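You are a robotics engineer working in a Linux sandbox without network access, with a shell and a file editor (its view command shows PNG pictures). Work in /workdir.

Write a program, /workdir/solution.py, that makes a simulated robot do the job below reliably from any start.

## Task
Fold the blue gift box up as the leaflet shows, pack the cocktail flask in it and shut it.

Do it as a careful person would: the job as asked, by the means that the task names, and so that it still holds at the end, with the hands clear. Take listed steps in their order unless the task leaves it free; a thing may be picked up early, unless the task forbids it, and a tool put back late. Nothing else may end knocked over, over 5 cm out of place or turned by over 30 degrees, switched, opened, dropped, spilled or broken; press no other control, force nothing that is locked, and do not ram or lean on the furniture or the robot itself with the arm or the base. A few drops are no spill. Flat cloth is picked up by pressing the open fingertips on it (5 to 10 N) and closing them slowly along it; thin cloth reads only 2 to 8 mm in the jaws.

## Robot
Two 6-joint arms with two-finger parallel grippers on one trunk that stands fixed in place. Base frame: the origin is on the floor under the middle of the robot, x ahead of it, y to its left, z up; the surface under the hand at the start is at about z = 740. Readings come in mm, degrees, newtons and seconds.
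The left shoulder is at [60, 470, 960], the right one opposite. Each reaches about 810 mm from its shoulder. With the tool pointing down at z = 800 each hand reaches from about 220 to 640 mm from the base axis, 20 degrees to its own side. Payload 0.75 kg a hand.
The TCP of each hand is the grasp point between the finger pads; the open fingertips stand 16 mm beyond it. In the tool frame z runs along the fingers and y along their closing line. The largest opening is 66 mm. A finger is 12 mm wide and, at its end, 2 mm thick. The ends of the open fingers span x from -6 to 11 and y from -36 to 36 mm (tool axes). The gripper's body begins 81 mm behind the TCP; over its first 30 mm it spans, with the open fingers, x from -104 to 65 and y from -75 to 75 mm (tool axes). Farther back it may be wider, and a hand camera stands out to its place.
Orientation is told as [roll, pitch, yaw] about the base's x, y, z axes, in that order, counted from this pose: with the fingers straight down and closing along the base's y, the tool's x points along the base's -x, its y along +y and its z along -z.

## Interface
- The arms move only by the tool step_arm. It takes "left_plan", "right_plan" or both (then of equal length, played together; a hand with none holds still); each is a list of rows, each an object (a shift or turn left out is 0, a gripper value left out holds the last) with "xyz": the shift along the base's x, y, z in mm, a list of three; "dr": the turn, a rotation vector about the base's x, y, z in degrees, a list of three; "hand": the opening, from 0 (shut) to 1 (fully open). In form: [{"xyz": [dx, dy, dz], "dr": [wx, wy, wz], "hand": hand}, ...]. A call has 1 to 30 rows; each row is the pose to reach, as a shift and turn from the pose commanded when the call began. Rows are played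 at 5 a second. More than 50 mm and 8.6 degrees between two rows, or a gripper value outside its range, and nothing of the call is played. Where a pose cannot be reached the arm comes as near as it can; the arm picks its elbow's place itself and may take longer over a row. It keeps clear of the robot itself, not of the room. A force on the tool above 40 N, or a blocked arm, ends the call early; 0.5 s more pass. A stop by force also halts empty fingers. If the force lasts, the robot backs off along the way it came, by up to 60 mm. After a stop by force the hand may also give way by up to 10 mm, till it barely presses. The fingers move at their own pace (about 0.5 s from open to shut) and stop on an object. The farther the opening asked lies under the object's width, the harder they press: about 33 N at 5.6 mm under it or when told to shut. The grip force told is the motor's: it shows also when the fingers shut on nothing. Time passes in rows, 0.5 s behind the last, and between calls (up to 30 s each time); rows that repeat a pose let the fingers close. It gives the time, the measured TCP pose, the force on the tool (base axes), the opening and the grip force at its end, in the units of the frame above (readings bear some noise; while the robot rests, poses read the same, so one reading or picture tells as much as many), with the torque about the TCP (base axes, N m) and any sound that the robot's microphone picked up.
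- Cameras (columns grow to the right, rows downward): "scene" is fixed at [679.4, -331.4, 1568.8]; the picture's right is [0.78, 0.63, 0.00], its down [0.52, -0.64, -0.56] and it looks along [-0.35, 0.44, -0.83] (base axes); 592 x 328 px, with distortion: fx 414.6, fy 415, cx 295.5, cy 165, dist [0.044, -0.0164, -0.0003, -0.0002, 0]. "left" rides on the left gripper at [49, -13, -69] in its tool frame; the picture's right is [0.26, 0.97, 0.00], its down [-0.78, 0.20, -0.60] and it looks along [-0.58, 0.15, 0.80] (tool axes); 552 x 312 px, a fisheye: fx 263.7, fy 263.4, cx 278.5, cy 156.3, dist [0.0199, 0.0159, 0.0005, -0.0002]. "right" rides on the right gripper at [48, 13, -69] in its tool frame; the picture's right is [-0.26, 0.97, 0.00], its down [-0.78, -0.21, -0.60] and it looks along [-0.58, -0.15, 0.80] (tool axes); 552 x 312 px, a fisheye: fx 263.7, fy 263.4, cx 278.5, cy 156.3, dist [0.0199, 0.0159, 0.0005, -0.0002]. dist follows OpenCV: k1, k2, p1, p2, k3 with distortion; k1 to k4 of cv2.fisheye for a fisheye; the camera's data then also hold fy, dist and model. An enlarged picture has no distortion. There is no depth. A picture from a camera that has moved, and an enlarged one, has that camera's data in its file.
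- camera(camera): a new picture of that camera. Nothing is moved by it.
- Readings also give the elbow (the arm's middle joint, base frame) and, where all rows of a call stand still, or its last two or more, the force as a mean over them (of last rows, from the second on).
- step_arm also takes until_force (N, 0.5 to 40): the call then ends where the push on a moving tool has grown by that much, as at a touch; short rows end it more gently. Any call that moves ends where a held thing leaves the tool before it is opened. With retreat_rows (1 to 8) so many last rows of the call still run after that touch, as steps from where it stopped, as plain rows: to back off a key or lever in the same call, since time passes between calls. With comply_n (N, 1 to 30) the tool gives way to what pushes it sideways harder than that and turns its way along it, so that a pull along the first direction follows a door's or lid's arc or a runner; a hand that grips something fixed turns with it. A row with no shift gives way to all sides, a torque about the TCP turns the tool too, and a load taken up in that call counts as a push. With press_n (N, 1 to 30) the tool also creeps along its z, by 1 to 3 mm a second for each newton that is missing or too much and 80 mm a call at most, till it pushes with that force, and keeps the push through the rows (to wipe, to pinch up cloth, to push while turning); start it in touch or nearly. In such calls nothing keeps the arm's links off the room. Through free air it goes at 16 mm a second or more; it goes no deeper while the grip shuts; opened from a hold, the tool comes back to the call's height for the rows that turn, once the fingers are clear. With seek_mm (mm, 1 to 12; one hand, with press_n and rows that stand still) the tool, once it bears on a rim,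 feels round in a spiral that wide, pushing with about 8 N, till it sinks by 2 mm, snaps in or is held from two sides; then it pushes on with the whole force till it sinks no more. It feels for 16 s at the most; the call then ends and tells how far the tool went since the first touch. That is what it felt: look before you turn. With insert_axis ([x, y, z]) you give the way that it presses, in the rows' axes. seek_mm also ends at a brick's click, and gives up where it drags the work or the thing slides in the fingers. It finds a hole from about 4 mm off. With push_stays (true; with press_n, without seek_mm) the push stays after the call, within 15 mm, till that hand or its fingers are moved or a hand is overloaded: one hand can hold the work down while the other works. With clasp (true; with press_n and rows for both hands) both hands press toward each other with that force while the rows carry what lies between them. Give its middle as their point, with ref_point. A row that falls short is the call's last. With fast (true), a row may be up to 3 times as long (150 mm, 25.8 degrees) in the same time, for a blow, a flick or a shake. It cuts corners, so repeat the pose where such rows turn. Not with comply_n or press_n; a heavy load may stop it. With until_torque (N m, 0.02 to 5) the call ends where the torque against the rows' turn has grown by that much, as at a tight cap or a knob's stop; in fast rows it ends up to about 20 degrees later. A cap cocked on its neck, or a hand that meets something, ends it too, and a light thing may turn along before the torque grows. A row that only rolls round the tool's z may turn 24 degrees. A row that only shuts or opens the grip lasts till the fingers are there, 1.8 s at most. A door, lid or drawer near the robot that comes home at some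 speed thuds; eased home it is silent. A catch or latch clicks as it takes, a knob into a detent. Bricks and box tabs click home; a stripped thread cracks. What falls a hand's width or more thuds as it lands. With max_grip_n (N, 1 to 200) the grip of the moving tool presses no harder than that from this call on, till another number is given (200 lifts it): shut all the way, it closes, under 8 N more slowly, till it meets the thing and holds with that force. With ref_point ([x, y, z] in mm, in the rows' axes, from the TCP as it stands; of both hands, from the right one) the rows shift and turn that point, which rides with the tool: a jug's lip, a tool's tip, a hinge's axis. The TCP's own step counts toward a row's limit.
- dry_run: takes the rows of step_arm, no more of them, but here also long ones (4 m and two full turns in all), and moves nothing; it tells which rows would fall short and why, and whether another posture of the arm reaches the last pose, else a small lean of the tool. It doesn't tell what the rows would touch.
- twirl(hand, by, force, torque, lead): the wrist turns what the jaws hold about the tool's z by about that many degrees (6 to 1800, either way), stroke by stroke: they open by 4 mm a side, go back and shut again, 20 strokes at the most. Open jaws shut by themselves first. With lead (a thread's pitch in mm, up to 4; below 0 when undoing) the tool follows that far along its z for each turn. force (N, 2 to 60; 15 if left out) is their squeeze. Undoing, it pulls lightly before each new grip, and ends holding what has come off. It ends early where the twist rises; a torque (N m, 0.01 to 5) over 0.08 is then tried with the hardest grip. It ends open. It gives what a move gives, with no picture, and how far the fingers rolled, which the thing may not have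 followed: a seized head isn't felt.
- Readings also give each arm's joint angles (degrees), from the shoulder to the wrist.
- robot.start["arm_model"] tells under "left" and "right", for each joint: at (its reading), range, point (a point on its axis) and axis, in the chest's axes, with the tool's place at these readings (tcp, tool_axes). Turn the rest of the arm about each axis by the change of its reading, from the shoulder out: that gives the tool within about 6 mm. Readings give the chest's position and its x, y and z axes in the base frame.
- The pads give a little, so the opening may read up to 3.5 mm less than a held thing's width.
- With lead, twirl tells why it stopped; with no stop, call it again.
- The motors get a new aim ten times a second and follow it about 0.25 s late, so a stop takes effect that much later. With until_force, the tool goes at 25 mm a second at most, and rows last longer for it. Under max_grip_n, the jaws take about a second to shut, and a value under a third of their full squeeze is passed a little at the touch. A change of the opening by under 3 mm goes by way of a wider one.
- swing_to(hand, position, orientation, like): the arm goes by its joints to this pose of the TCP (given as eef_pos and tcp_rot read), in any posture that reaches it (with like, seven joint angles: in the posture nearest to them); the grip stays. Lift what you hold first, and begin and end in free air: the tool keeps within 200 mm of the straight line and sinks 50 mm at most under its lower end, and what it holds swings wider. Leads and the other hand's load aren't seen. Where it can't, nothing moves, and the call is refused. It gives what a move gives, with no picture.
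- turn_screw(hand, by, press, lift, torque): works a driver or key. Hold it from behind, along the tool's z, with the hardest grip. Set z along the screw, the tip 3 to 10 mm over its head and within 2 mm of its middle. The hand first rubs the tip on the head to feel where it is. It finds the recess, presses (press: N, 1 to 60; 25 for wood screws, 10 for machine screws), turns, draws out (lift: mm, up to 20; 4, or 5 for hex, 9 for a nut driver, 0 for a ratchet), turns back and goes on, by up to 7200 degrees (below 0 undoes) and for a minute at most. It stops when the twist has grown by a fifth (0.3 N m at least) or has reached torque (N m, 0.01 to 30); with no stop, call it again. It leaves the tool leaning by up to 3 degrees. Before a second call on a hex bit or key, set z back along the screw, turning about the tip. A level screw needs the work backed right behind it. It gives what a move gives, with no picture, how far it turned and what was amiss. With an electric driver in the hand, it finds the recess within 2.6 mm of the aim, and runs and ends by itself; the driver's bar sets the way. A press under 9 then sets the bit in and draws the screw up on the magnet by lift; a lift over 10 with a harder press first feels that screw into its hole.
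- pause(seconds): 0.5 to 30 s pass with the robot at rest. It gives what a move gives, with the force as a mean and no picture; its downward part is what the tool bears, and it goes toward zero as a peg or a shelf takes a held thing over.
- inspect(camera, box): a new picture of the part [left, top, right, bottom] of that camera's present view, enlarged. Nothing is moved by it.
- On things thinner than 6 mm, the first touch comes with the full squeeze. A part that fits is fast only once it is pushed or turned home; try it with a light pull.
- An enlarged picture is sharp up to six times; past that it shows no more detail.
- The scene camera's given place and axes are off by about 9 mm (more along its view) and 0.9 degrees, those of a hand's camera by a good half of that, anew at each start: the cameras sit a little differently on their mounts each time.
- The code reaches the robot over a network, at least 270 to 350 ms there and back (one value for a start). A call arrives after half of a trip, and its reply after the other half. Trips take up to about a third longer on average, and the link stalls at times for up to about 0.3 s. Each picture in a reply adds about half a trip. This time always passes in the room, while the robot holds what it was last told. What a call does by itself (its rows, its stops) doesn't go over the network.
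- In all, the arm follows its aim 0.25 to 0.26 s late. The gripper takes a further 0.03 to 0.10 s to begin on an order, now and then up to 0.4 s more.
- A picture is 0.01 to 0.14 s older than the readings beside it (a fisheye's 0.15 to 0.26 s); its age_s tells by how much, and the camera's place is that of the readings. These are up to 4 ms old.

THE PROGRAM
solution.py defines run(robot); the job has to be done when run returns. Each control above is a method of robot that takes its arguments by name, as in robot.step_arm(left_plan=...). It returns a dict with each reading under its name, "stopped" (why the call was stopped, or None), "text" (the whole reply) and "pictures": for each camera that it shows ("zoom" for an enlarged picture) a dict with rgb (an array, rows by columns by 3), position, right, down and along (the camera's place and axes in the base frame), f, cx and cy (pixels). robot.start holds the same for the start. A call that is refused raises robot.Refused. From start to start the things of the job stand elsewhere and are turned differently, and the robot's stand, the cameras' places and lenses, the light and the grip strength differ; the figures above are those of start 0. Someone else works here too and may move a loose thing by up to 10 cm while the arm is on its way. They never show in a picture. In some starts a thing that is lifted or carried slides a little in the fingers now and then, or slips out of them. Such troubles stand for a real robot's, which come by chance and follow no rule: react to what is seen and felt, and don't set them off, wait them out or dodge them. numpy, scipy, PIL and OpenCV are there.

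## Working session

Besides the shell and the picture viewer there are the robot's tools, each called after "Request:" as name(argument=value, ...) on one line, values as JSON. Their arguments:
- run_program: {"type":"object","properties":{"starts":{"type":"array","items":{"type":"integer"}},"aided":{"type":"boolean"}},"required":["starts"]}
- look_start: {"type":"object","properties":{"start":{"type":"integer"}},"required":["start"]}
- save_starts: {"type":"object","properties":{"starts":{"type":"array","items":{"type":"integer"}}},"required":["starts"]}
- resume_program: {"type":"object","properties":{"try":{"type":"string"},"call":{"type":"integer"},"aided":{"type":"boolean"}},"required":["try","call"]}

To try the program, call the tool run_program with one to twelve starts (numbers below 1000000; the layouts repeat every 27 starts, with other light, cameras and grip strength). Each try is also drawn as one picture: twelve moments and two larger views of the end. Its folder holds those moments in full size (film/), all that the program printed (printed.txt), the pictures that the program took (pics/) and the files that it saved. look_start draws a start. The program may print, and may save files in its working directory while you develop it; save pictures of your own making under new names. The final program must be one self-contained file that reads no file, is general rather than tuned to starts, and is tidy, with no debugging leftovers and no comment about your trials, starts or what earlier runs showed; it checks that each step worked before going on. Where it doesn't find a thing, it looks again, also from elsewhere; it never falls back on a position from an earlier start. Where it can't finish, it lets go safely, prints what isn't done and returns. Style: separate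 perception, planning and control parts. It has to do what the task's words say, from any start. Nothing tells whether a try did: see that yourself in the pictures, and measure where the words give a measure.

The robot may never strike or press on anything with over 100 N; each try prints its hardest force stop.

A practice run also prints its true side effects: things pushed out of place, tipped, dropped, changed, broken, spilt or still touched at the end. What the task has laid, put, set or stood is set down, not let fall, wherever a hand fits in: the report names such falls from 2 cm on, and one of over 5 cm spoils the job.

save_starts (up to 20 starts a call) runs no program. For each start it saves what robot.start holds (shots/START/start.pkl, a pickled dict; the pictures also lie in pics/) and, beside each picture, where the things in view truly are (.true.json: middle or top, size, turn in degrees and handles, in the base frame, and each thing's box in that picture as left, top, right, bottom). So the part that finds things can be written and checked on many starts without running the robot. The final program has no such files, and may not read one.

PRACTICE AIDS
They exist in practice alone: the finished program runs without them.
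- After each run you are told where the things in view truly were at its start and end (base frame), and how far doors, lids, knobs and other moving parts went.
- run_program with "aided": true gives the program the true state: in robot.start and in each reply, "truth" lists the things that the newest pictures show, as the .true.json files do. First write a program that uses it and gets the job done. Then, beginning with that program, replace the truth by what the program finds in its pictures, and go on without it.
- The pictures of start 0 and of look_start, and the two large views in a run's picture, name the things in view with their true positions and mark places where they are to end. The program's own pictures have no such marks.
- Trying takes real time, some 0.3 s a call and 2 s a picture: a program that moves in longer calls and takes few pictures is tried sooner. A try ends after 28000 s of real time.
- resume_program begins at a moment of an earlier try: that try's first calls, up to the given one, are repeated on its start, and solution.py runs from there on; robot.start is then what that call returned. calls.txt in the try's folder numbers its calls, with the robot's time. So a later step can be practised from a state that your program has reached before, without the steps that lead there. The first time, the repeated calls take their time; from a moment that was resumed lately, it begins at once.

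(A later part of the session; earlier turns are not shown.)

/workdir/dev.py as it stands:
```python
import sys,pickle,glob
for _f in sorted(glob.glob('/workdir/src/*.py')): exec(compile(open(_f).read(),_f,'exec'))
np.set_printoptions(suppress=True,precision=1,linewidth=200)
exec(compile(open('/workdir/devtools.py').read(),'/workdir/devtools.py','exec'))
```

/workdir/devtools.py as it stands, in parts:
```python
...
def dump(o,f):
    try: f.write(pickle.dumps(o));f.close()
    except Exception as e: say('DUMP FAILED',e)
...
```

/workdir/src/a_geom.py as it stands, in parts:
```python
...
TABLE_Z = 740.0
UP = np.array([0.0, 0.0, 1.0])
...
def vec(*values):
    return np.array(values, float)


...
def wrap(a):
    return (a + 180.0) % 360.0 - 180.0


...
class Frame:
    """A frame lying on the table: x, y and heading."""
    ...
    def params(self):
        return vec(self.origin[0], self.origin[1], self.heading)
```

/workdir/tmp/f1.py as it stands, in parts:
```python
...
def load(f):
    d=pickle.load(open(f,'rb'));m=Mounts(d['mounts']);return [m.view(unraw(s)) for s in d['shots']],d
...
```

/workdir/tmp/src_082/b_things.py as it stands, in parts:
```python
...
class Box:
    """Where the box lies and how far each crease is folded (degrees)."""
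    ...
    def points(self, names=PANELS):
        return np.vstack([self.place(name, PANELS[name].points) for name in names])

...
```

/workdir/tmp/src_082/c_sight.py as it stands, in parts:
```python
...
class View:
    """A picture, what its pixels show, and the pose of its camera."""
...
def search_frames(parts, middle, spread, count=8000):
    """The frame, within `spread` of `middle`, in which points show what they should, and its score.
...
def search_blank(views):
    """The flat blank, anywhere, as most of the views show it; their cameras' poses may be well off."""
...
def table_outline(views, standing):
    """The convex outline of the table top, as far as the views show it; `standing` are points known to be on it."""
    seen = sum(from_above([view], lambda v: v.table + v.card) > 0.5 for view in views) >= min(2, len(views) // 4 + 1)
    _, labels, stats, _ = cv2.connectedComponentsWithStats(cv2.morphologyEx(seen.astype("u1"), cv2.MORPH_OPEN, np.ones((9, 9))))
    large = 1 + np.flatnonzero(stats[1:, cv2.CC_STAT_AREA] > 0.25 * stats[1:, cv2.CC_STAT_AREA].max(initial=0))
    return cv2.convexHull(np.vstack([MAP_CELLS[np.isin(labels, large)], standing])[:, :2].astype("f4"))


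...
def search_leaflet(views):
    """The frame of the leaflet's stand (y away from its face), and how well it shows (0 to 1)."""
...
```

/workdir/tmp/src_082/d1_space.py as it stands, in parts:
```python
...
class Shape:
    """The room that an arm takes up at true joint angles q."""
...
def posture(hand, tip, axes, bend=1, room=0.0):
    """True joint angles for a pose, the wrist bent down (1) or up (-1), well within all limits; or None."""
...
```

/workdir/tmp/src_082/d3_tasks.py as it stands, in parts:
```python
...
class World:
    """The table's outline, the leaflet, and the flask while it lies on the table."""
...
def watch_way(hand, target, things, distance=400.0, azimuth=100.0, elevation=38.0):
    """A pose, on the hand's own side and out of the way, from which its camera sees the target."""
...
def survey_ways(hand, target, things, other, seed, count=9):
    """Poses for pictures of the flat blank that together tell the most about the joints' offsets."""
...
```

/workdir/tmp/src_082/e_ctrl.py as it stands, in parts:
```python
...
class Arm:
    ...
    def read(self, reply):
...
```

```bash
cd /workdir; ls runs/082_start115 runs/082_start115/film; ls runs/082_start115/pics | grep png | tr '\n' ' '; head -60 runs/082_start115/calls.txt | tr '\n' ';'; cat runs/082_start115/printed.txt; grep -n "def survey_ways" -A28 src/d3_tasks.py; grep -n "def watch_way" -A28 src/d3_tasks.py; cat src/d1_space.py
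```

```text
runs/082_start115:
calls.txt
film
film.png
pics
printed.txt
solution.py

runs/082_start115/film:
00_0s.png
01_24s.png
02_51s.png
03_83s.png
04_104s.png
05_127s.png
06_158s.png
07_202s.png
08_231s.png
09_284s.png
10_322s.png
11_394s.png
000_left.png 000_right.png 000_scene.png 007_scene.png 008_left.png 009_right.png 013_left.png 016_left.png 018_left.png 021_left.png 023_left.png 027_left.png 029_left.png 032_left.png 034_left.png 037_zoom.png 038_scene.png 039_left.png 040_right.png 044_left.png 047_left.png 049_left.png 052_left.png 054_left.png 060_scene.png 061_left.png 062_right.png 066_left.png 068_left.png 071_left.png 074_left.png 076_left.png 080_left.png 082_left.png 084_left.png 087_left.png 089_zoom.png 090_scene.png 091_left.png 092_right.png 096_left.png 098_left.png 100_left.png 103_left.png 105_left.png 110_scene.png 111_left.png 112_right.png 116_left.png 118_left.png 120_left.png 123_left.png 125_left.png 129_left.png 131_left.png 133_left.png 135_left.png 138_zoom.png 139_scene.png 140_left.png 141_right.png 144_left.png 147_left.png 149_left.png 151_left.png 153_left.png 158_scene.png 159_left.png 160_right.png 163_left.png 165_left.png 168_left.png 170_left.png 172_left.png 176_left.png 178_left.png 180_left.png 182_left.png 184_zoom.png 185_scene.png 186_left.png 187_right.png 190_left.png 192_left.png 194_left.png 197_left.png 199_left.png 1 3.0 s swing_to;2 7.3 s step_arm;3 8.3 s swing_to;4 14.4 s step_arm;5 14.7 s camera;6 15.1 s camera;7 15.6 s camera;8 24.2 s step_arm;9 26.1 s step_arm;10 26.4 s camera;11 30.5 s step_arm;12 30.8 s camera;13 34.0 s step_arm;14 34.3 s camera;15 39.1 s step_arm;16 39.4 s camera;17 43.6 s step_arm;18 43.9 s camera;19 51.0 s step_arm;20 52.5 s step_arm;21 52.7 s camera;22 55.4 s step_arm;23 55.6 s camera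;24 58.5 s step_arm;25 58.7 s camera;26 62.0 s step_arm;27 62.2 s camera;28 66.3 s step_arm;29 66.7 s inspect;30 73.0 s camera;31 73.4 s camera;32 73.9 s camera;33 83.0 s step_arm;34 84.2 s step_arm;35 84.5 s camera;36 89.3 s step_arm;37 89.6 s camera;38 91.0 s step_arm;39 91.3 s camera;40 95.3 s step_arm;41 95.6 s camera;42 97.0 s step_arm;43 97.3 s camera;44 103.7 s step_arm;45 106.7 s swing_to;46 110.5 s step_arm;47 110.8 s camera;48 111.3 s camera;49 111.7 s camera;50 120.8 s step_arm;51 122.6 s step_arm;52 122.9 s camera;53 126.9 s step_arm;54 127.2 s camera;55 130.4 s step_arm;56 130.7 s camera;57 135.5 s step_arm;58 135.8 s camera;59 140.0 s step_arm;60 140.3 s camera;Could not find the things at once: the left arm was stopped on its way.
Could not find the things at once: the left arm was stopped on its way.
Could not find the things at once: the left arm was stopped on its way.
Could not find the things at once: the left arm was stopped on its way.
Not done: find the things; clear the table; raise the back wall; raise the front wall; fold in the left ears and raise that side; fold in the right ears and raise that side; lock the right wall; lock the left wall; pack the flask; fold in the wings of the lid; shut the lid (the left arm was stopped on its way)
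193:def survey_ways(hand, target, things, other, seed, count=9):
194-    """Poses for pictures of the flat blank that together tell the most about the joints' offsets."""
195-    rng, options = np.random.default_rng(seed), []
196-    for _ in range(900):
197-        way = view_way(hand, target + rng.uniform(-40, 40, 3) * (1, 1, 0), rng.uniform(0, 360), rng.uniform(42, 88),
198-                       rng.uniform(220, 340), rng.uniform(0, 360))
199-        q = posture(hand, way.tip, way.axes)
200-        if q is not None and joint_room(q) > 12:
201-            shape = Shape(hand, q, MAX_GAP)
202-            if min(shape.height() - 75, shape.distance_to_robot() - 45, shape.distance(things) - 55, shape.distance_to_arm(other) - 55) > 0:
203-                jac = jacobian(hand, q)
204-                jac[:3] += np.cross(jac[3:].T, target - way.tip).T
205-                stand = np.vstack([np.c_[np.eye(3), np.radians(np.cross(np.eye(3)[:2], target - shoulder_of(hand)).T)],
206-                                   np.c_[np.zeros((3, 3)), np.radians(np.eye(3)[:, :2])]])
207-                slopes = np.hstack([np.radians(jac), stand, np.vstack([way.axes, np.zeros((3, 3))])])
208-                slopes *= vec(1, 1, 1, 250, 250, 250)[:, None]
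209-                options.append((way, q, slopes.T @ slopes))
210-    known, chosen = np.diag(Mounts.HAND_DOUBTS[:-3] ** -2), []
211-    for _ in range(min(count, len(options))):
212-        chosen.append(options.pop(int(np.argmax([np.linalg.slogdet(known + option[2])[1] for option in options]))))
213-        known = known + chosen[-1][2]
214-    return [way for way, q, _ in sorted(chosen, key=lambda option: option[1][5])]
215-
216-
217-def slide_path(box, target, world):
218-    """Frames from the box's place to the target that keep it on the table and off the other things."""
219-    start, end = box.frame.params(), target.params()
220-    end[2] = start[2] + wrap(end[2] - start[2])
221-    count = int(max(abs(end[2] - start[2]) / 6, np.linalg.norm((end - start)[:2]) / 20)) + 2
180:def watch_way(hand, target, things, distance=400.0, azimuth=100.0, elevation=38.0):
181-    """A pose, on the hand's own side and out of the way, from which its camera sees the target."""
182-    def room(way):
183-        q = posture(hand, way.tip, way.axes)
184-        if q is None:
185-            return NO_ROOM
186-        shape = Shape(hand, q, MAX_GAP)
187-        return min(joint_room(q) - 10, shape.distance_to_robot() - 35, shape.distance(things) - 40, 0.0)
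188-
189-    options = product((0, -50, 50), elevation + vec(0, 10, 22), (0, 15, -15, 30, 45), (0, 40, -40))
190-    return first_best((view_way(hand, target, SIDE[hand] * (azimuth + a), e, distance + d, roll) for d, e, a, roll in options), room)[0]
191-
192-
193-def survey_ways(hand, target, things, other, seed, count=9):
194-    """Poses for pictures of the flat blank that together tell the most about the joints' offsets."""
195-    rng, options = np.random.default_rng(seed), []
196-    for _ in range(900):
197-        way = view_way(hand, target + rng.uniform(-40, 40, 3) * (1, 1, 0), rng.uniform(0, 360), rng.uniform(42, 88),
198-                       rng.uniform(220, 340), rng.uniform(0, 360))
199-        q = posture(hand, way.tip, way.axes)
200-        if q is not None and joint_room(q) > 12:
201-            shape = Shape(hand, q, MAX_GAP)
202-            if min(shape.height() - 75, shape.distance_to_robot() - 45, shape.distance(things) - 55, shape.distance_to_arm(other) - 55) > 0:
203-                jac = jacobian(hand, q)
204-                jac[:3] += np.cross(jac[3:].T, target - way.tip).T
205-                stand = np.vstack([np.c_[np.eye(3), np.radians(np.cross(np.eye(3)[:2], target - shoulder_of(hand)).T)],
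206-                                   np.c_[np.zeros((3, 3)), np.radians(np.eye(3)[:, :2])]])
207-                slopes = np.hstack([np.radians(jac), stand, np.vstack([way.axes, np.zeros((3, 3))])])
208-                slopes *= vec(1, 1, 1, 250, 250, 250)[:, None]
# ----------------------------------------------------------------------------
# Planning: the shape of the arms, and ways through free space
# ----------------------------------------------------------------------------
HAND_BLOCKS = [((-20, -76, -118), (30, 76, -94)), ((38, -24, -112), (66, 24, -84)),
               ((-115, -26, -160), (-62, 26, -116)), ((-70, -30, -150), (30, 30, -116)),
               ((-28, -34, -235), (28, 34, -118))]
ROBOT_BLOCKS = [((-400, -700, 855), (182, 700, 915)), ((-400, -150, 0), (120, 150, 855))]
ARM_RADIUS = 34.0
BENT_WRIST = np.radians(25)
NO_ROOM = -99.0


class Way:
    """A waypoint: true fingertip pose, finger gap (mm) and the force (N) to push with.

    The force acts at the point `at`. With `rest` the command no longer leads the joints' friction."""

    def __init__(self, tip=None, axes=None, gap=None, push=(0, 0, 0), at=None, rest=False, rows=1):
        self.tip, self.axes, self.gap, self.rest, self.rows = tip, axes, gap, rest, rows
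        self.push = np.r_[push, np.zeros(3) if at is None else np.cross(at - tip, push)]


@lru_cache(None)
def hand_blocks(gap):
    """The hand as blocks in its tool axes, from the point between the fingertips."""
    blocks = list(HAND_BLOCKS)
    for near, far in ((0, 8), (8, 18), (18, 30), (30, 46), (46, 66), (66, 94)):
        inner, outer = gap / 2 + 0.08 * near, gap / 2 + min(2 + 0.42 * far, 26)
        width = min(5.5 + 0.32 * far, 28)
        blocks += [((-width, inner, -far), (width, outer, -near)), ((-width, -outer, -far), (width, -inner, -near))]
    return np.array(blocks, float)


@lru_cache(None)
def hand_points(gap):
    points = []
    for low, high in hand_blocks(gap):
        lines = [np.linspace(a, b, int((b - a) / 30) + 2) for a, b in zip(low, high)]
        points.append(np.stack(np.meshgrid(*lines), -1).reshape(-1, 3))
    return np.vstack(points)


def block_distance(points, blocks):
    blocks = np.asarray(blocks, float)
    beyond = np.maximum(blocks[:, 0] - points[:, None], points[:, None] - blocks[:, 1])
    return float((np.linalg.norm(np.maximum(beyond, 0), axis=2) + np.minimum(beyond.max(2), 0)).min())


class Shape:
    """The room that an arm takes up at true joint angles q."""

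    def __init__(self, hand, q, gap):
        elbow, wrist, self.tip, self.axes, _ = chain(hand, q)
        self.gap = 6 * int(round(gap / 6))
        self.spine = np.linspace(wrist, elbow, 9)
        self.points = self.tip + hand_points(self.gap) @ self.axes.T
        self.links = (wrist, elbow), (elbow, shoulder_of(hand))

    def hulls(self, fingers_only):
        """The corners of convex bodies that hold the arm with a little to spare."""
        corners = np.array(list(product((0, 1), repeat=3)))
        blocks = hand_blocks(self.gap)[len(HAND_BLOCKS) * fingers_only:] + np.array([[-1], [1]]) * (2 if fingers_only else 5)
        bodies = [self.tip + block[corners, (0, 1, 2)] @ self.axes.T for block in blocks]
        return bodies + [np.vstack([end + 64 * (corners - 0.5) for end in link]) for link in self.links if not fingers_only]

    def distance(self, points, limit=60.0):
        """Distance to a cloud of points, up to `limit`."""
        if not len(points):
            return limit
        limit = min(limit, cdist(points, self.spine).min() - ARM_RADIUS)
        local = (points - self.tip) @ self.axes
        near = local[np.all(np.abs(local - (-25, 0, -118)) < vec(90, 76, 118) + max(limit, 0), axis=1)]
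        return min(limit, block_distance(near, hand_blocks(self.gap))) if len(near) else limit

    def distance_to_arm(self, other):
        return min(self.distance(other.points), other.distance(self.points),
                   cdist(self.spine, other.spine).min() - 2 * ARM_RADIUS)

    def distance_to_robot(self):
        return min(block_distance(self.points, ROBOT_BLOCKS), block_distance(self.spine, ROBOT_BLOCKS) - ARM_RADIUS)

    def height(self):
        return self.points[:, 2].min() - TABLE_Z


def posture(hand, tip, axes, bend=1, room=0.0):
    """True joint angles for a pose, the wrist bent down (1) or up (-1), well within all limits; or None."""
    q = inverse(hand, tip, axes, vec(0, 0, 1.5, 0, 1.2, 0))
    if q is None:
        return None
    if q[4] * bend < 0:
        q[3:] = q[3] + np.pi, -q[4], q[5] + np.pi
    q[[3, 5]] = (q[[3, 5]] + np.pi) % (2 * np.pi) - np.pi
    return q if joint_room(q) > room else None


def joint_room(q):
    """Degrees to the nearest joint limit or to the straight wrist."""
    return np.degrees(min((q - SAFE_MIN).min(), (SAFE_MAX - q).min(), abs(q[4]) - STRAIGHT_WRIST))


def joint_line(hand, start, end, step=38.0, swivel=7.0):
    """Joint angles from start (left out) to end, a row of the robot apart."""
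    if start[4] * end[4] < 0 and np.abs(end - start)[[0, 1, 2, 3, 5]].max() > 1e-9:
        before, after = (start + (end - start) * start[4] / (start[4] - end[4]) for _ in range(2))
        before[4], after[4] = np.sign(start[4]) * BENT_WRIST, np.sign(end[4]) * BENT_WRIST
        return joint_line(hand, start, before) + joint_line(hand, before, after) + joint_line(hand, after, end)
    poses = [forward(hand, q) for q in np.linspace(start, end, 7)]
    pace = max(max(np.linalg.norm(b[0] - a[0]) / step, np.linalg.norm(turn_of(b[1] @ a[1].T)) / swivel)
               for a, b in zip(poses, poses[1:]))
    count = max(6 * pace, np.degrees(np.abs(end - start).max()) / 12)
    return list(np.linspace(start, end, int(count) + 2)[1:])


def plan_route(hand, start, end, gap, other, things, load=None):
    """A way in joint space that keeps clear of the other arm, the robot, the table and the things."""
    def room(q):
        shape = Shape(hand, q, gap)
        loaded = 60.0 if load is None else cdist(shape.tip + load @ shape.axes.T, things).min()
        return vec(shape.height(), shape.distance_to_robot(), shape.distance_to_arm(other), shape.distance(things), loaded)

    def shifted(q, shift):
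        tip, axes = forward(hand, q)
        found = posture(hand, tip + shift, axes, np.sign(q[4]))
        return q if found is None or np.abs(found - q).max() > 1.2 else found

    wanted = vec(30, 15, 30, 22, 28)
    ends = [(forward(hand, q)[0], np.minimum(room(q) - 2.0, wanted)) for q in (start, end)]

    def clear(q):
        tip = forward(hand, q)[0]
        least = np.min([need + 0.1 * max(np.linalg.norm(tip - at) - 30, 0) for at, need in ends] + [wanted], 0)
        return np.all(room(q) >= least)

    homeward = unit((shoulder_of(hand) - forward(hand, end)[0]) * (0, 1, 0))
    routes = [[]] + [[shifted(start, a * UP + b * homeward), shifted(end, a * UP + b * homeward)]
                     for a, b in ((35, 0), (70, 0), (40, 70), (120, 40), (70, 140), (190, 100))]
    rng = np.random.default_rng(0)
    for _ in range(120):
        vias = [shifted(q, rng.uniform((-60, -90, 0), (90, 90, 200)) + 50 * homeward) for q in (start, end)]
        middle = (vias[0] + vias[1]) / 2 + rng.normal(0, 0.25, 6) - vec(0, 0.2, 0, 0, 0, 0)
        middle[4] = np.sign(end[4]) * max(middle[4] * np.sign(end[4]), 1.2 * BENT_WRIST)
        routes.append([vias[0], np.clip(middle, SAFE_MIN, SAFE_MAX), vias[1]])
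    for vias in routes:
        stops = [start] + vias + [end]
        line = [q for a, b in zip(stops, stops[1:]) for q in joint_line(hand, a, b)]
        if all(clear(q) for q in line[::3] + line[1::3] + line[2::3]):
            return line
    return None


def clearance(hand, ways, things, bend=1, enough=10.0):
    """The least room (mm, or degrees of a joint) that the arm has along the waypoints."""
    q, room = posture(hand, ways[0].tip, ways[0].axes, bend), enough
    joints, gap = [], 0
    for way in ways:
        q = None if q is None else inverse(hand, way.tip, way.axes, q)
        if q is None or joint_room(q) < -3:
            return NO_ROOM
        gap = gap if way.gap is None else way.gap
        joints.append((q, gap))
    for q, gap in joints:
        shape = Shape(hand, q, gap)
        body = shape.points[(shape.points - shape.tip) @ shape.axes[:, 2] < -31]
        room = min(room, body[:, 2].min() - TABLE_Z - 3, shape.distance_to_robot() - 10, shape.distance(things, room),
                   joint_room(q) + 3)
    return room
```

View /workdir/runs/082_start115/film.png

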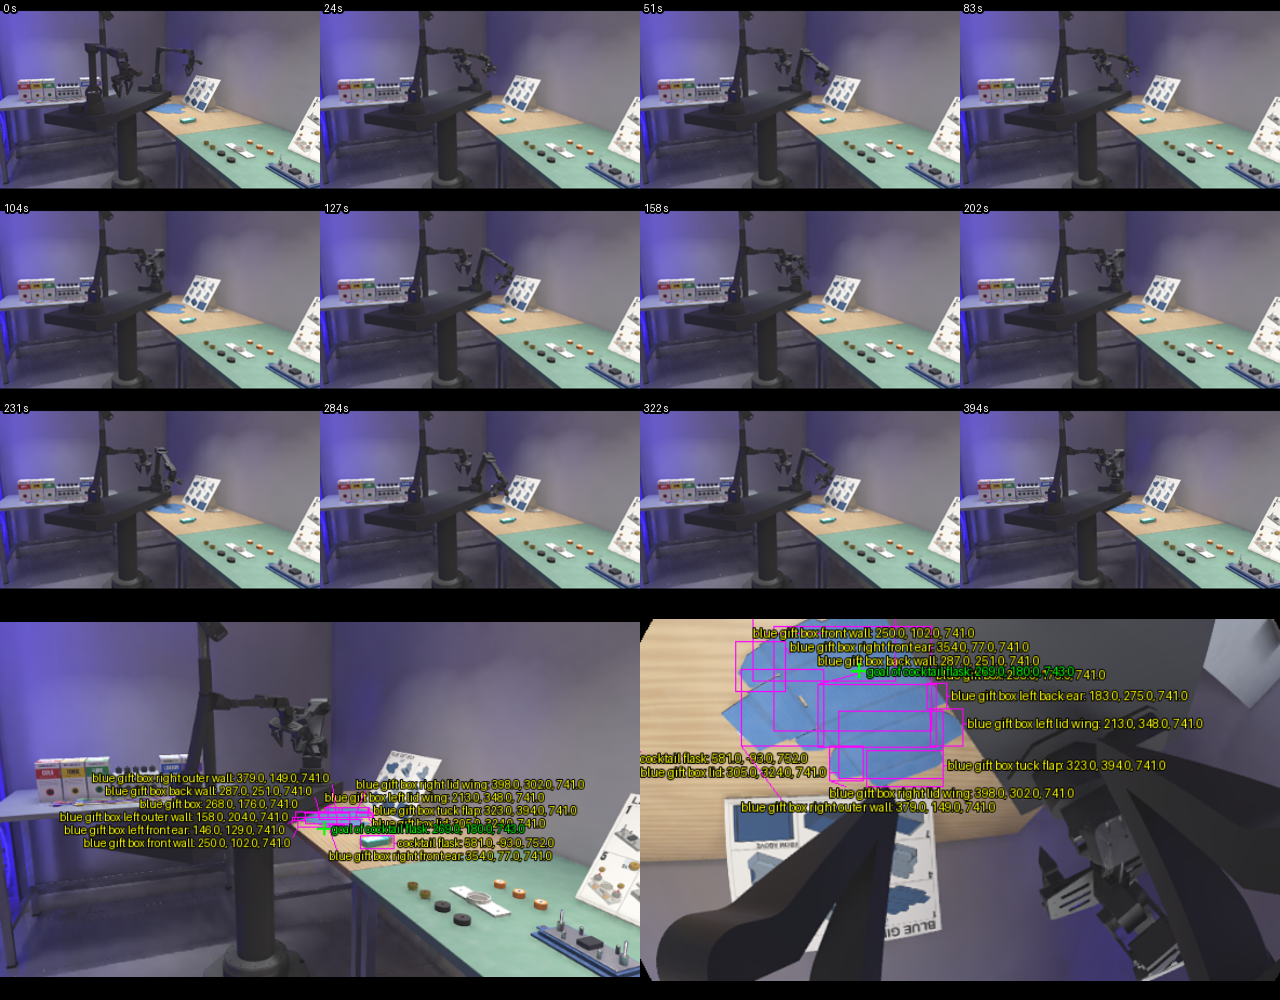

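```bash
cd /workdir; cat runs/082_start115/pics/013_left.json | head -c 700; echo; cat > tmp/g1.py <<'E'
exec(open('/workdir/dev.py').read())
import json
def pic(f):
    d=json.load(open(f[:-4]+'.json'));d['rgb']=cv2.imread(f)[...,::-1].copy();return d
D='runs/082_start115/pics/'
if __name__=='__main__':
    first=[View(pic(D+n+'.png')) for n in('000_scene','000_left','000_right')]
    second=[View(pic(D+n+'.png')) for n in('007_scene','008_left','009_right')]
    print(search_blank(first).frame.params());b=search_blank(second+first);print(b.frame.params())
    l,s=search_leaflet(first);print(l.params(),s)
    world=World(table_outline(first,b.points(['base'])),l,None)
    wl=watch_way('left',b.frame(0,0,45),np.vstack([b.points(),world.points]),520);print(wl.tip)
    other=Shape('left',posture('left',wl.tip,wl.axes),66)
    for seed in (1,2,3): print(len(survey_ways('right',b.frame(50,0,0),world.fixed,other,seed)))
    ims=[cv2.resize(cv2.imread(f),(552,312)) for f in sorted(glob.glob(D+'0[0-3]*.png'))[:16]]
    cv2.imwrite('tmp/g1.png',cv2.resize(np.vstack([np.hstack(ims[i:i+4]) for i in range(0,16,4)]),None,fx=.7,fy=.7))
E
python3 tmp/g1.py; grep -h "calibrated\|free cal" runs/077_start7/log.txt | cut -c1-100; for d in runs/077_start* runs/081_start* runs/082_start*; do echo -n "${d#runs/}:"; ls $d/pics | grep png | awk -F_ '{if($2=="zoom.png")exit; c[$2]++} END{printf "%d/%d ", c["left.png"]-2,c["right.png"]-2}'; done
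```

```text
{"position": [224.0, 489.0, 1066.9], "right": [-0.2334, -0.9369, 0.26], "down": [-0.9672, 0.2515, 0.0381], "along": [-0.101, -0.2425, -0.9649], "f": 263.7, "cx": 278.5, "cy": 156.3, "fy": 263.4, "dist": [0.0199, 0.0159, 0.0005, -0.0002], "model": "fisheye", "age_s": 0.186}
[205.9 383.   77.3]
[206.  382.8  77.3]
[552.1 415.5 -49.4] 0.83203125
[ 157.   668.6 1017.1]
0
0
0
free cal [-1.   0.6  0.2]  0.6273661876006938 [ 1.2  0.8 -0.3 -2.7  1.8 -1.7  1.7  2.4  1.  -0.1 -0.
47 calibrated 0.63 [ 1.   0.8 -0.3 -2.7  1.8 -1.7  3.6  2.4  1.  -0.1 -0.6 -0.3 -3.9  1.6 -0.1 -0.1 
077_start0:9/9 077_start13:9/9 077_start14:9/9 077_start16:9/9 077_start18:9/9 077_start19:9/2 077_start2:9/9 077_start25:9/9 077_start3:9/9 077_start5:9/9 077_start7:9/9 077_start9:9/9 081_start1:9/9 081_start11:9/9 081_start12:9/9 081_start15:9/9 081_start17:9/9 081_start20:9/9 081_start21:9/9 081_start23:9/9 081_start24:9/9 081_start26:9/9 081_start6:9/9 081_start8:9/9 082_start108:9/9 082_start110:9/9 082_start111:9/9 082_start112:9/9 082_start113:9/9 082_start115:9/0 082_start117:9/9 082_start118:9/9 082_start122:9/9 082_start126:9/9 082_start130:9/9 082_start133:9/9 
```

View /workdir/tmp/g1.png

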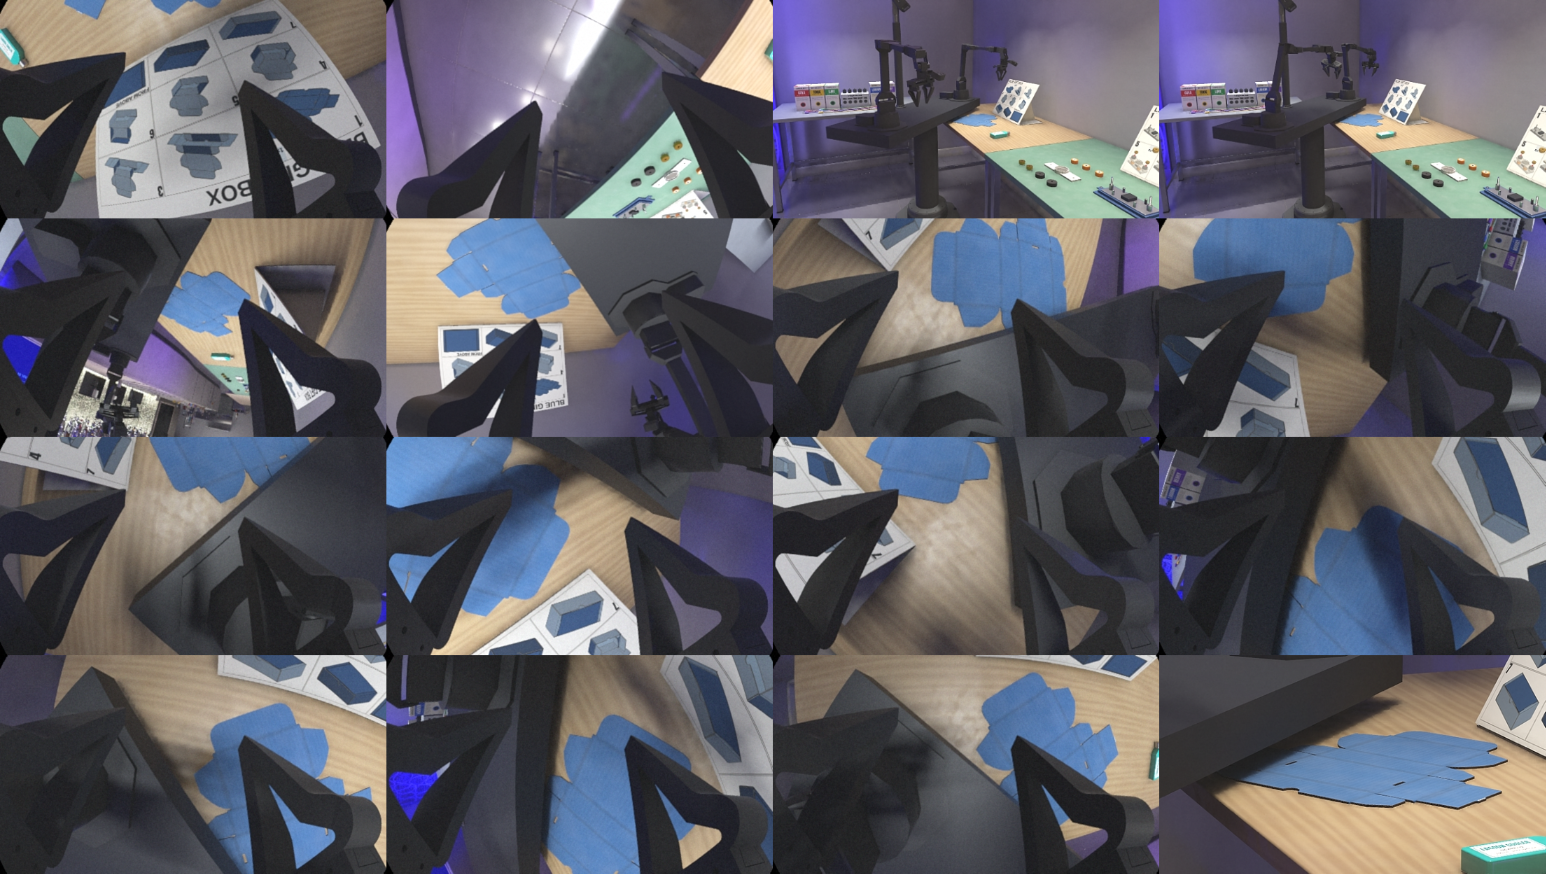

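```bash
cd /workdir; ls shots | tr '\n' ' '; ls shots/0 shots/0/pics; cat > tmp/g2.py <<'E'
exec(open('/workdir/tmp/g1.py').read().split("if __name__")[0])
import sys,re
def truth(n):
    for f in glob.glob('shots/%d/**/*.true.json'%(n%27),recursive=True):
        t=json.load(open(f));t=t if isinstance(t,list) else t.get('things',t)
        for x in t:
            if x['name']=='blue gift box': return vec(*x['centre'][:2],wrap(x['yaw']+90))
if __name__=='__main__':
    out={}
    points = Box(Frame(0, 0, 0)).points()[::5] - TABLE_Z * UP
    for d in sorted(glob.glob('runs/07[67]_*')+glob.glob('runs/08[12]_*'))[int(sys.argv[1])::2]:
        fs=sorted(glob.glob(d+'/pics/*.png'))
        if len(fs)<6: continue
        fs=[fs[2],fs[0],fs[1]]+fs[3:6];T=truth(int(d.split('start')[1]));r=[]
        for f in fs:
            v=View(pic(f));fr,s=search_frames([(v, v.evidence, points)], vec(350, 100, 0), vec(200, 250, 180), 5000);r.append((fr.params(),s,v.position,f[-9:]))
        out[d]=T,r
    pickle.dump(out,open('tmp/g2_%s.pkl'%sys.argv[1],'wb'))
E
export OMP_NUM_THREADS=1; (python3 tmp/g2.py 0 & python3 tmp/g2.py 1; wait); python3 - <<'E'
import pickle,numpy as np
D={**pickle.load(open('/workdir/tmp/g2_0.pkl','rb')),**pickle.load(open('/workdir/tmp/g2_1.pkl','rb'))}
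for d,(T,r) in sorted(D.items()):
    if d[5:8] in('076',): continue
    s=''
    for p,sc,pos,n in r[1:]:
        e=p-T;e[2]=(e[2]+180)%360-180;s+=' %3.0f/%3.0f %.2f|'%(np.hypot(*e[:2]),abs(e[2]),sc)
    print(d[5:].replace('start',''),r[0][2].round().astype(int),s)
E
```

```text
0 1 10 11 12 13 14 15 16 17 18 19 2 20 21 22 23 24 25 26 3 4 5 6 7 8 9 shots/0:
pics
start.pkl

shots/0/pics:
000_left.json
000_left.png
000_left.true.json
000_right.json
000_right.png
000_right.true.json
000_scene.json
000_scene.png
000_scene.true.json
077_0 [ 679 -331 1569]   28/114 0.28|  20/  0 0.54|   4/  4 0.81|  31/  2 0.71|  48/  3 0.96|
077_13 [ 414 -606 1315]   11/  3 0.17|  19/  2 0.29|  13/  0 0.87|  23/  4 0.84|  21/  1 0.89|
077_14 [  332 -1006  1482]   32/  1 0.74| 283/130 0.00|  24/  0 0.78|  83/  0 0.68|  79/  1 0.58|
077_16 [ 115  661 1428]    9/  2 0.58|  15/  1 0.43|  99/113 0.25|  11/  1 0.82|  21/  3 0.98|
077_18 [ -97  108 2017]  100/100 0.24|  49/124 0.36|  52/  0 0.89|  12/  1 0.91|  65/119 0.82|
077_19 [ 316 -740 1594]    6/  1 0.42|  30/135 0.00|  20/  0 0.71|  20/  2 0.84|  21/  3 0.83|
077_2 [ 622 -493 1493]    8/  2 0.44|  45/ 18 0.62|  23/  1 0.85|   6/  3 0.83|  51/  0 0.99|
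077_25 [ 760 -355 1455]   28/  2 0.51|  82/127 0.55|  19/  2 0.88|  48/  3 0.98|  33/115 0.56|
077_3 [ 363 -267 1670]   32/ 10 0.61|  27/  0 0.32|  16/  4 0.83|  58/  5 0.80|  27/  1 0.95|
077_5 [ 176  691 1356]   28/  6 0.83|  14/  2 0.66|   8/  1 0.85|  44/  1 0.74|  49/  1 0.94|
077_7 [  826 -1285  1304]   21/  2 0.21| 287/169 0.00|  26/  2 0.75|  72/  7 0.58|  55/119 0.61|
077_9 [ -62 -285 1582]   27/  1 0.74|  19/  2 0.47|  14/  1 0.89|  82/  2 0.61|  26/  2 0.73|
081_1 [ 687 -653 1382]   42/121 0.68|  10/  3 0.56|   8/  1 0.86|  47/  2 0.96|  42/  1 0.72|
081_11 [ 637 -330 1555]   94/129 0.34|  63/ 34 0.52|   4/  2 0.82|  47/  5 0.75|  48/  2 0.74|
081_12 [ 654 -878 1588]   19/  9 0.57|  31/  7 0.54|  51/  1 0.75|  64/  3 0.96|  17/  5 0.91|
081_15 [ 244 -538 1410]   51/121 0.32|  36/  1 0.56| 107/131 0.46|  26/  0 0.90|  55/  4 0.98|
081_17 [ 655 -892 1478]  201/ 41 0.38| 227/161 0.00|  19/  3 0.84|  36/  4 0.92|   7/  5 0.82|
081_20 [ 537 -529 1432]  102/129 0.24|  21/  2 0.52|   9/  5 0.86|  32/  2 0.91|  14/  5 0.75|
081_21 [  -1   48 2034]   18/  1 0.61|  23/  3 0.45|  19/  4 0.84|  82/ 59 0.61|  10/  0 0.94|
081_23 [ 131  891 1360]   72/107 0.53|  85/115 0.55|   8/  1 0.94|  25/  1 0.97|  53/  2 0.78|
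081_24 [ 276    1 1791]  103/100 0.16|  87/136 0.33|  22/  0 0.82|  64/  2 0.69|  37/  2 0.74|
081_26 [  96 -912 1507]   38/  0 0.93|  15/  4 0.44|  20/  2 0.89|  71/  2 0.67|  26/  2 0.96|
081_6 [ 869 -787 1609]  118/139 0.35|  98/115 0.56|  41/  1 0.88|  33/  8 0.77|  24/  3 0.90|
081_8 [ 325  670 1576]   13/  1 0.63|  12/  1 0.65|   7/  1 0.67|  31/  0 0.83|  21/  2 0.93|
082_108 [ 443 -752 1674]   87/114 0.24|  65/ 32 0.00|  15/  0 0.84|  41/  2 0.76|  47/  3 0.97|
082_110 [  396 -1068  1893]   12/  1 0.56| 165/109 0.00|  54/  0 0.79|  29/  5 0.75|  54/  0 0.97|
082_111 [ 670 -376 1564]  117/136 0.37|  77/125 0.34|   4/  3 0.88|  53/  5 0.79|  35/  0 0.97|
082_112 [ 318  669 1426]  195/ 91 0.43|  15/  3 0.41|  15/  1 0.66|  27/  1 0.95|  54/  1 0.72|
082_113 [ 276 -895 1732]   16/  5 0.75| 108/ 85 0.52|  16/  1 0.33|  60/ 12 0.63|  58/  2 0.95|
082_115 [ 1056 -1644  1241]  384/ 29 0.20| 159/149 0.00| 216/  1 0.89| 126/ 96 0.51|  22/  5 0.82|
082_117 [ 271  726 1494]   22/  0 0.51|  23/  3 0.54|   9/  3 0.38|  53/109 0.58|  38/  2 0.65|
082_118 [ 703 -730 1577]   45/  4 0.47| 140/ 14 0.00|  10/  1 0.87|  61/  2 0.96|  16/  3 0.92|
082_122 [ 493 -908 1662]   19/  2 0.64|  49/  4 0.50|  16/  1 0.73|  90/  6 0.61|  75/  2 0.57|
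082_126 [  68 -341 1580]   93/136 0.29|  67/136 0.42|  17/  4 0.87|   5/  2 0.78|  12/  1 0.85|
082_130 [-208 -412 1331]   33/  0 0.52|  33/  6 0.47|   1/  0 0.81|  82/  2 0.93|  33/  0 0.90|
082_133 [ 825 -612 1705]   28/  5 0.51|  29/ 98 0.51|  14/  0 0.90|  53/  4 0.99|  27/115 0.54|
```

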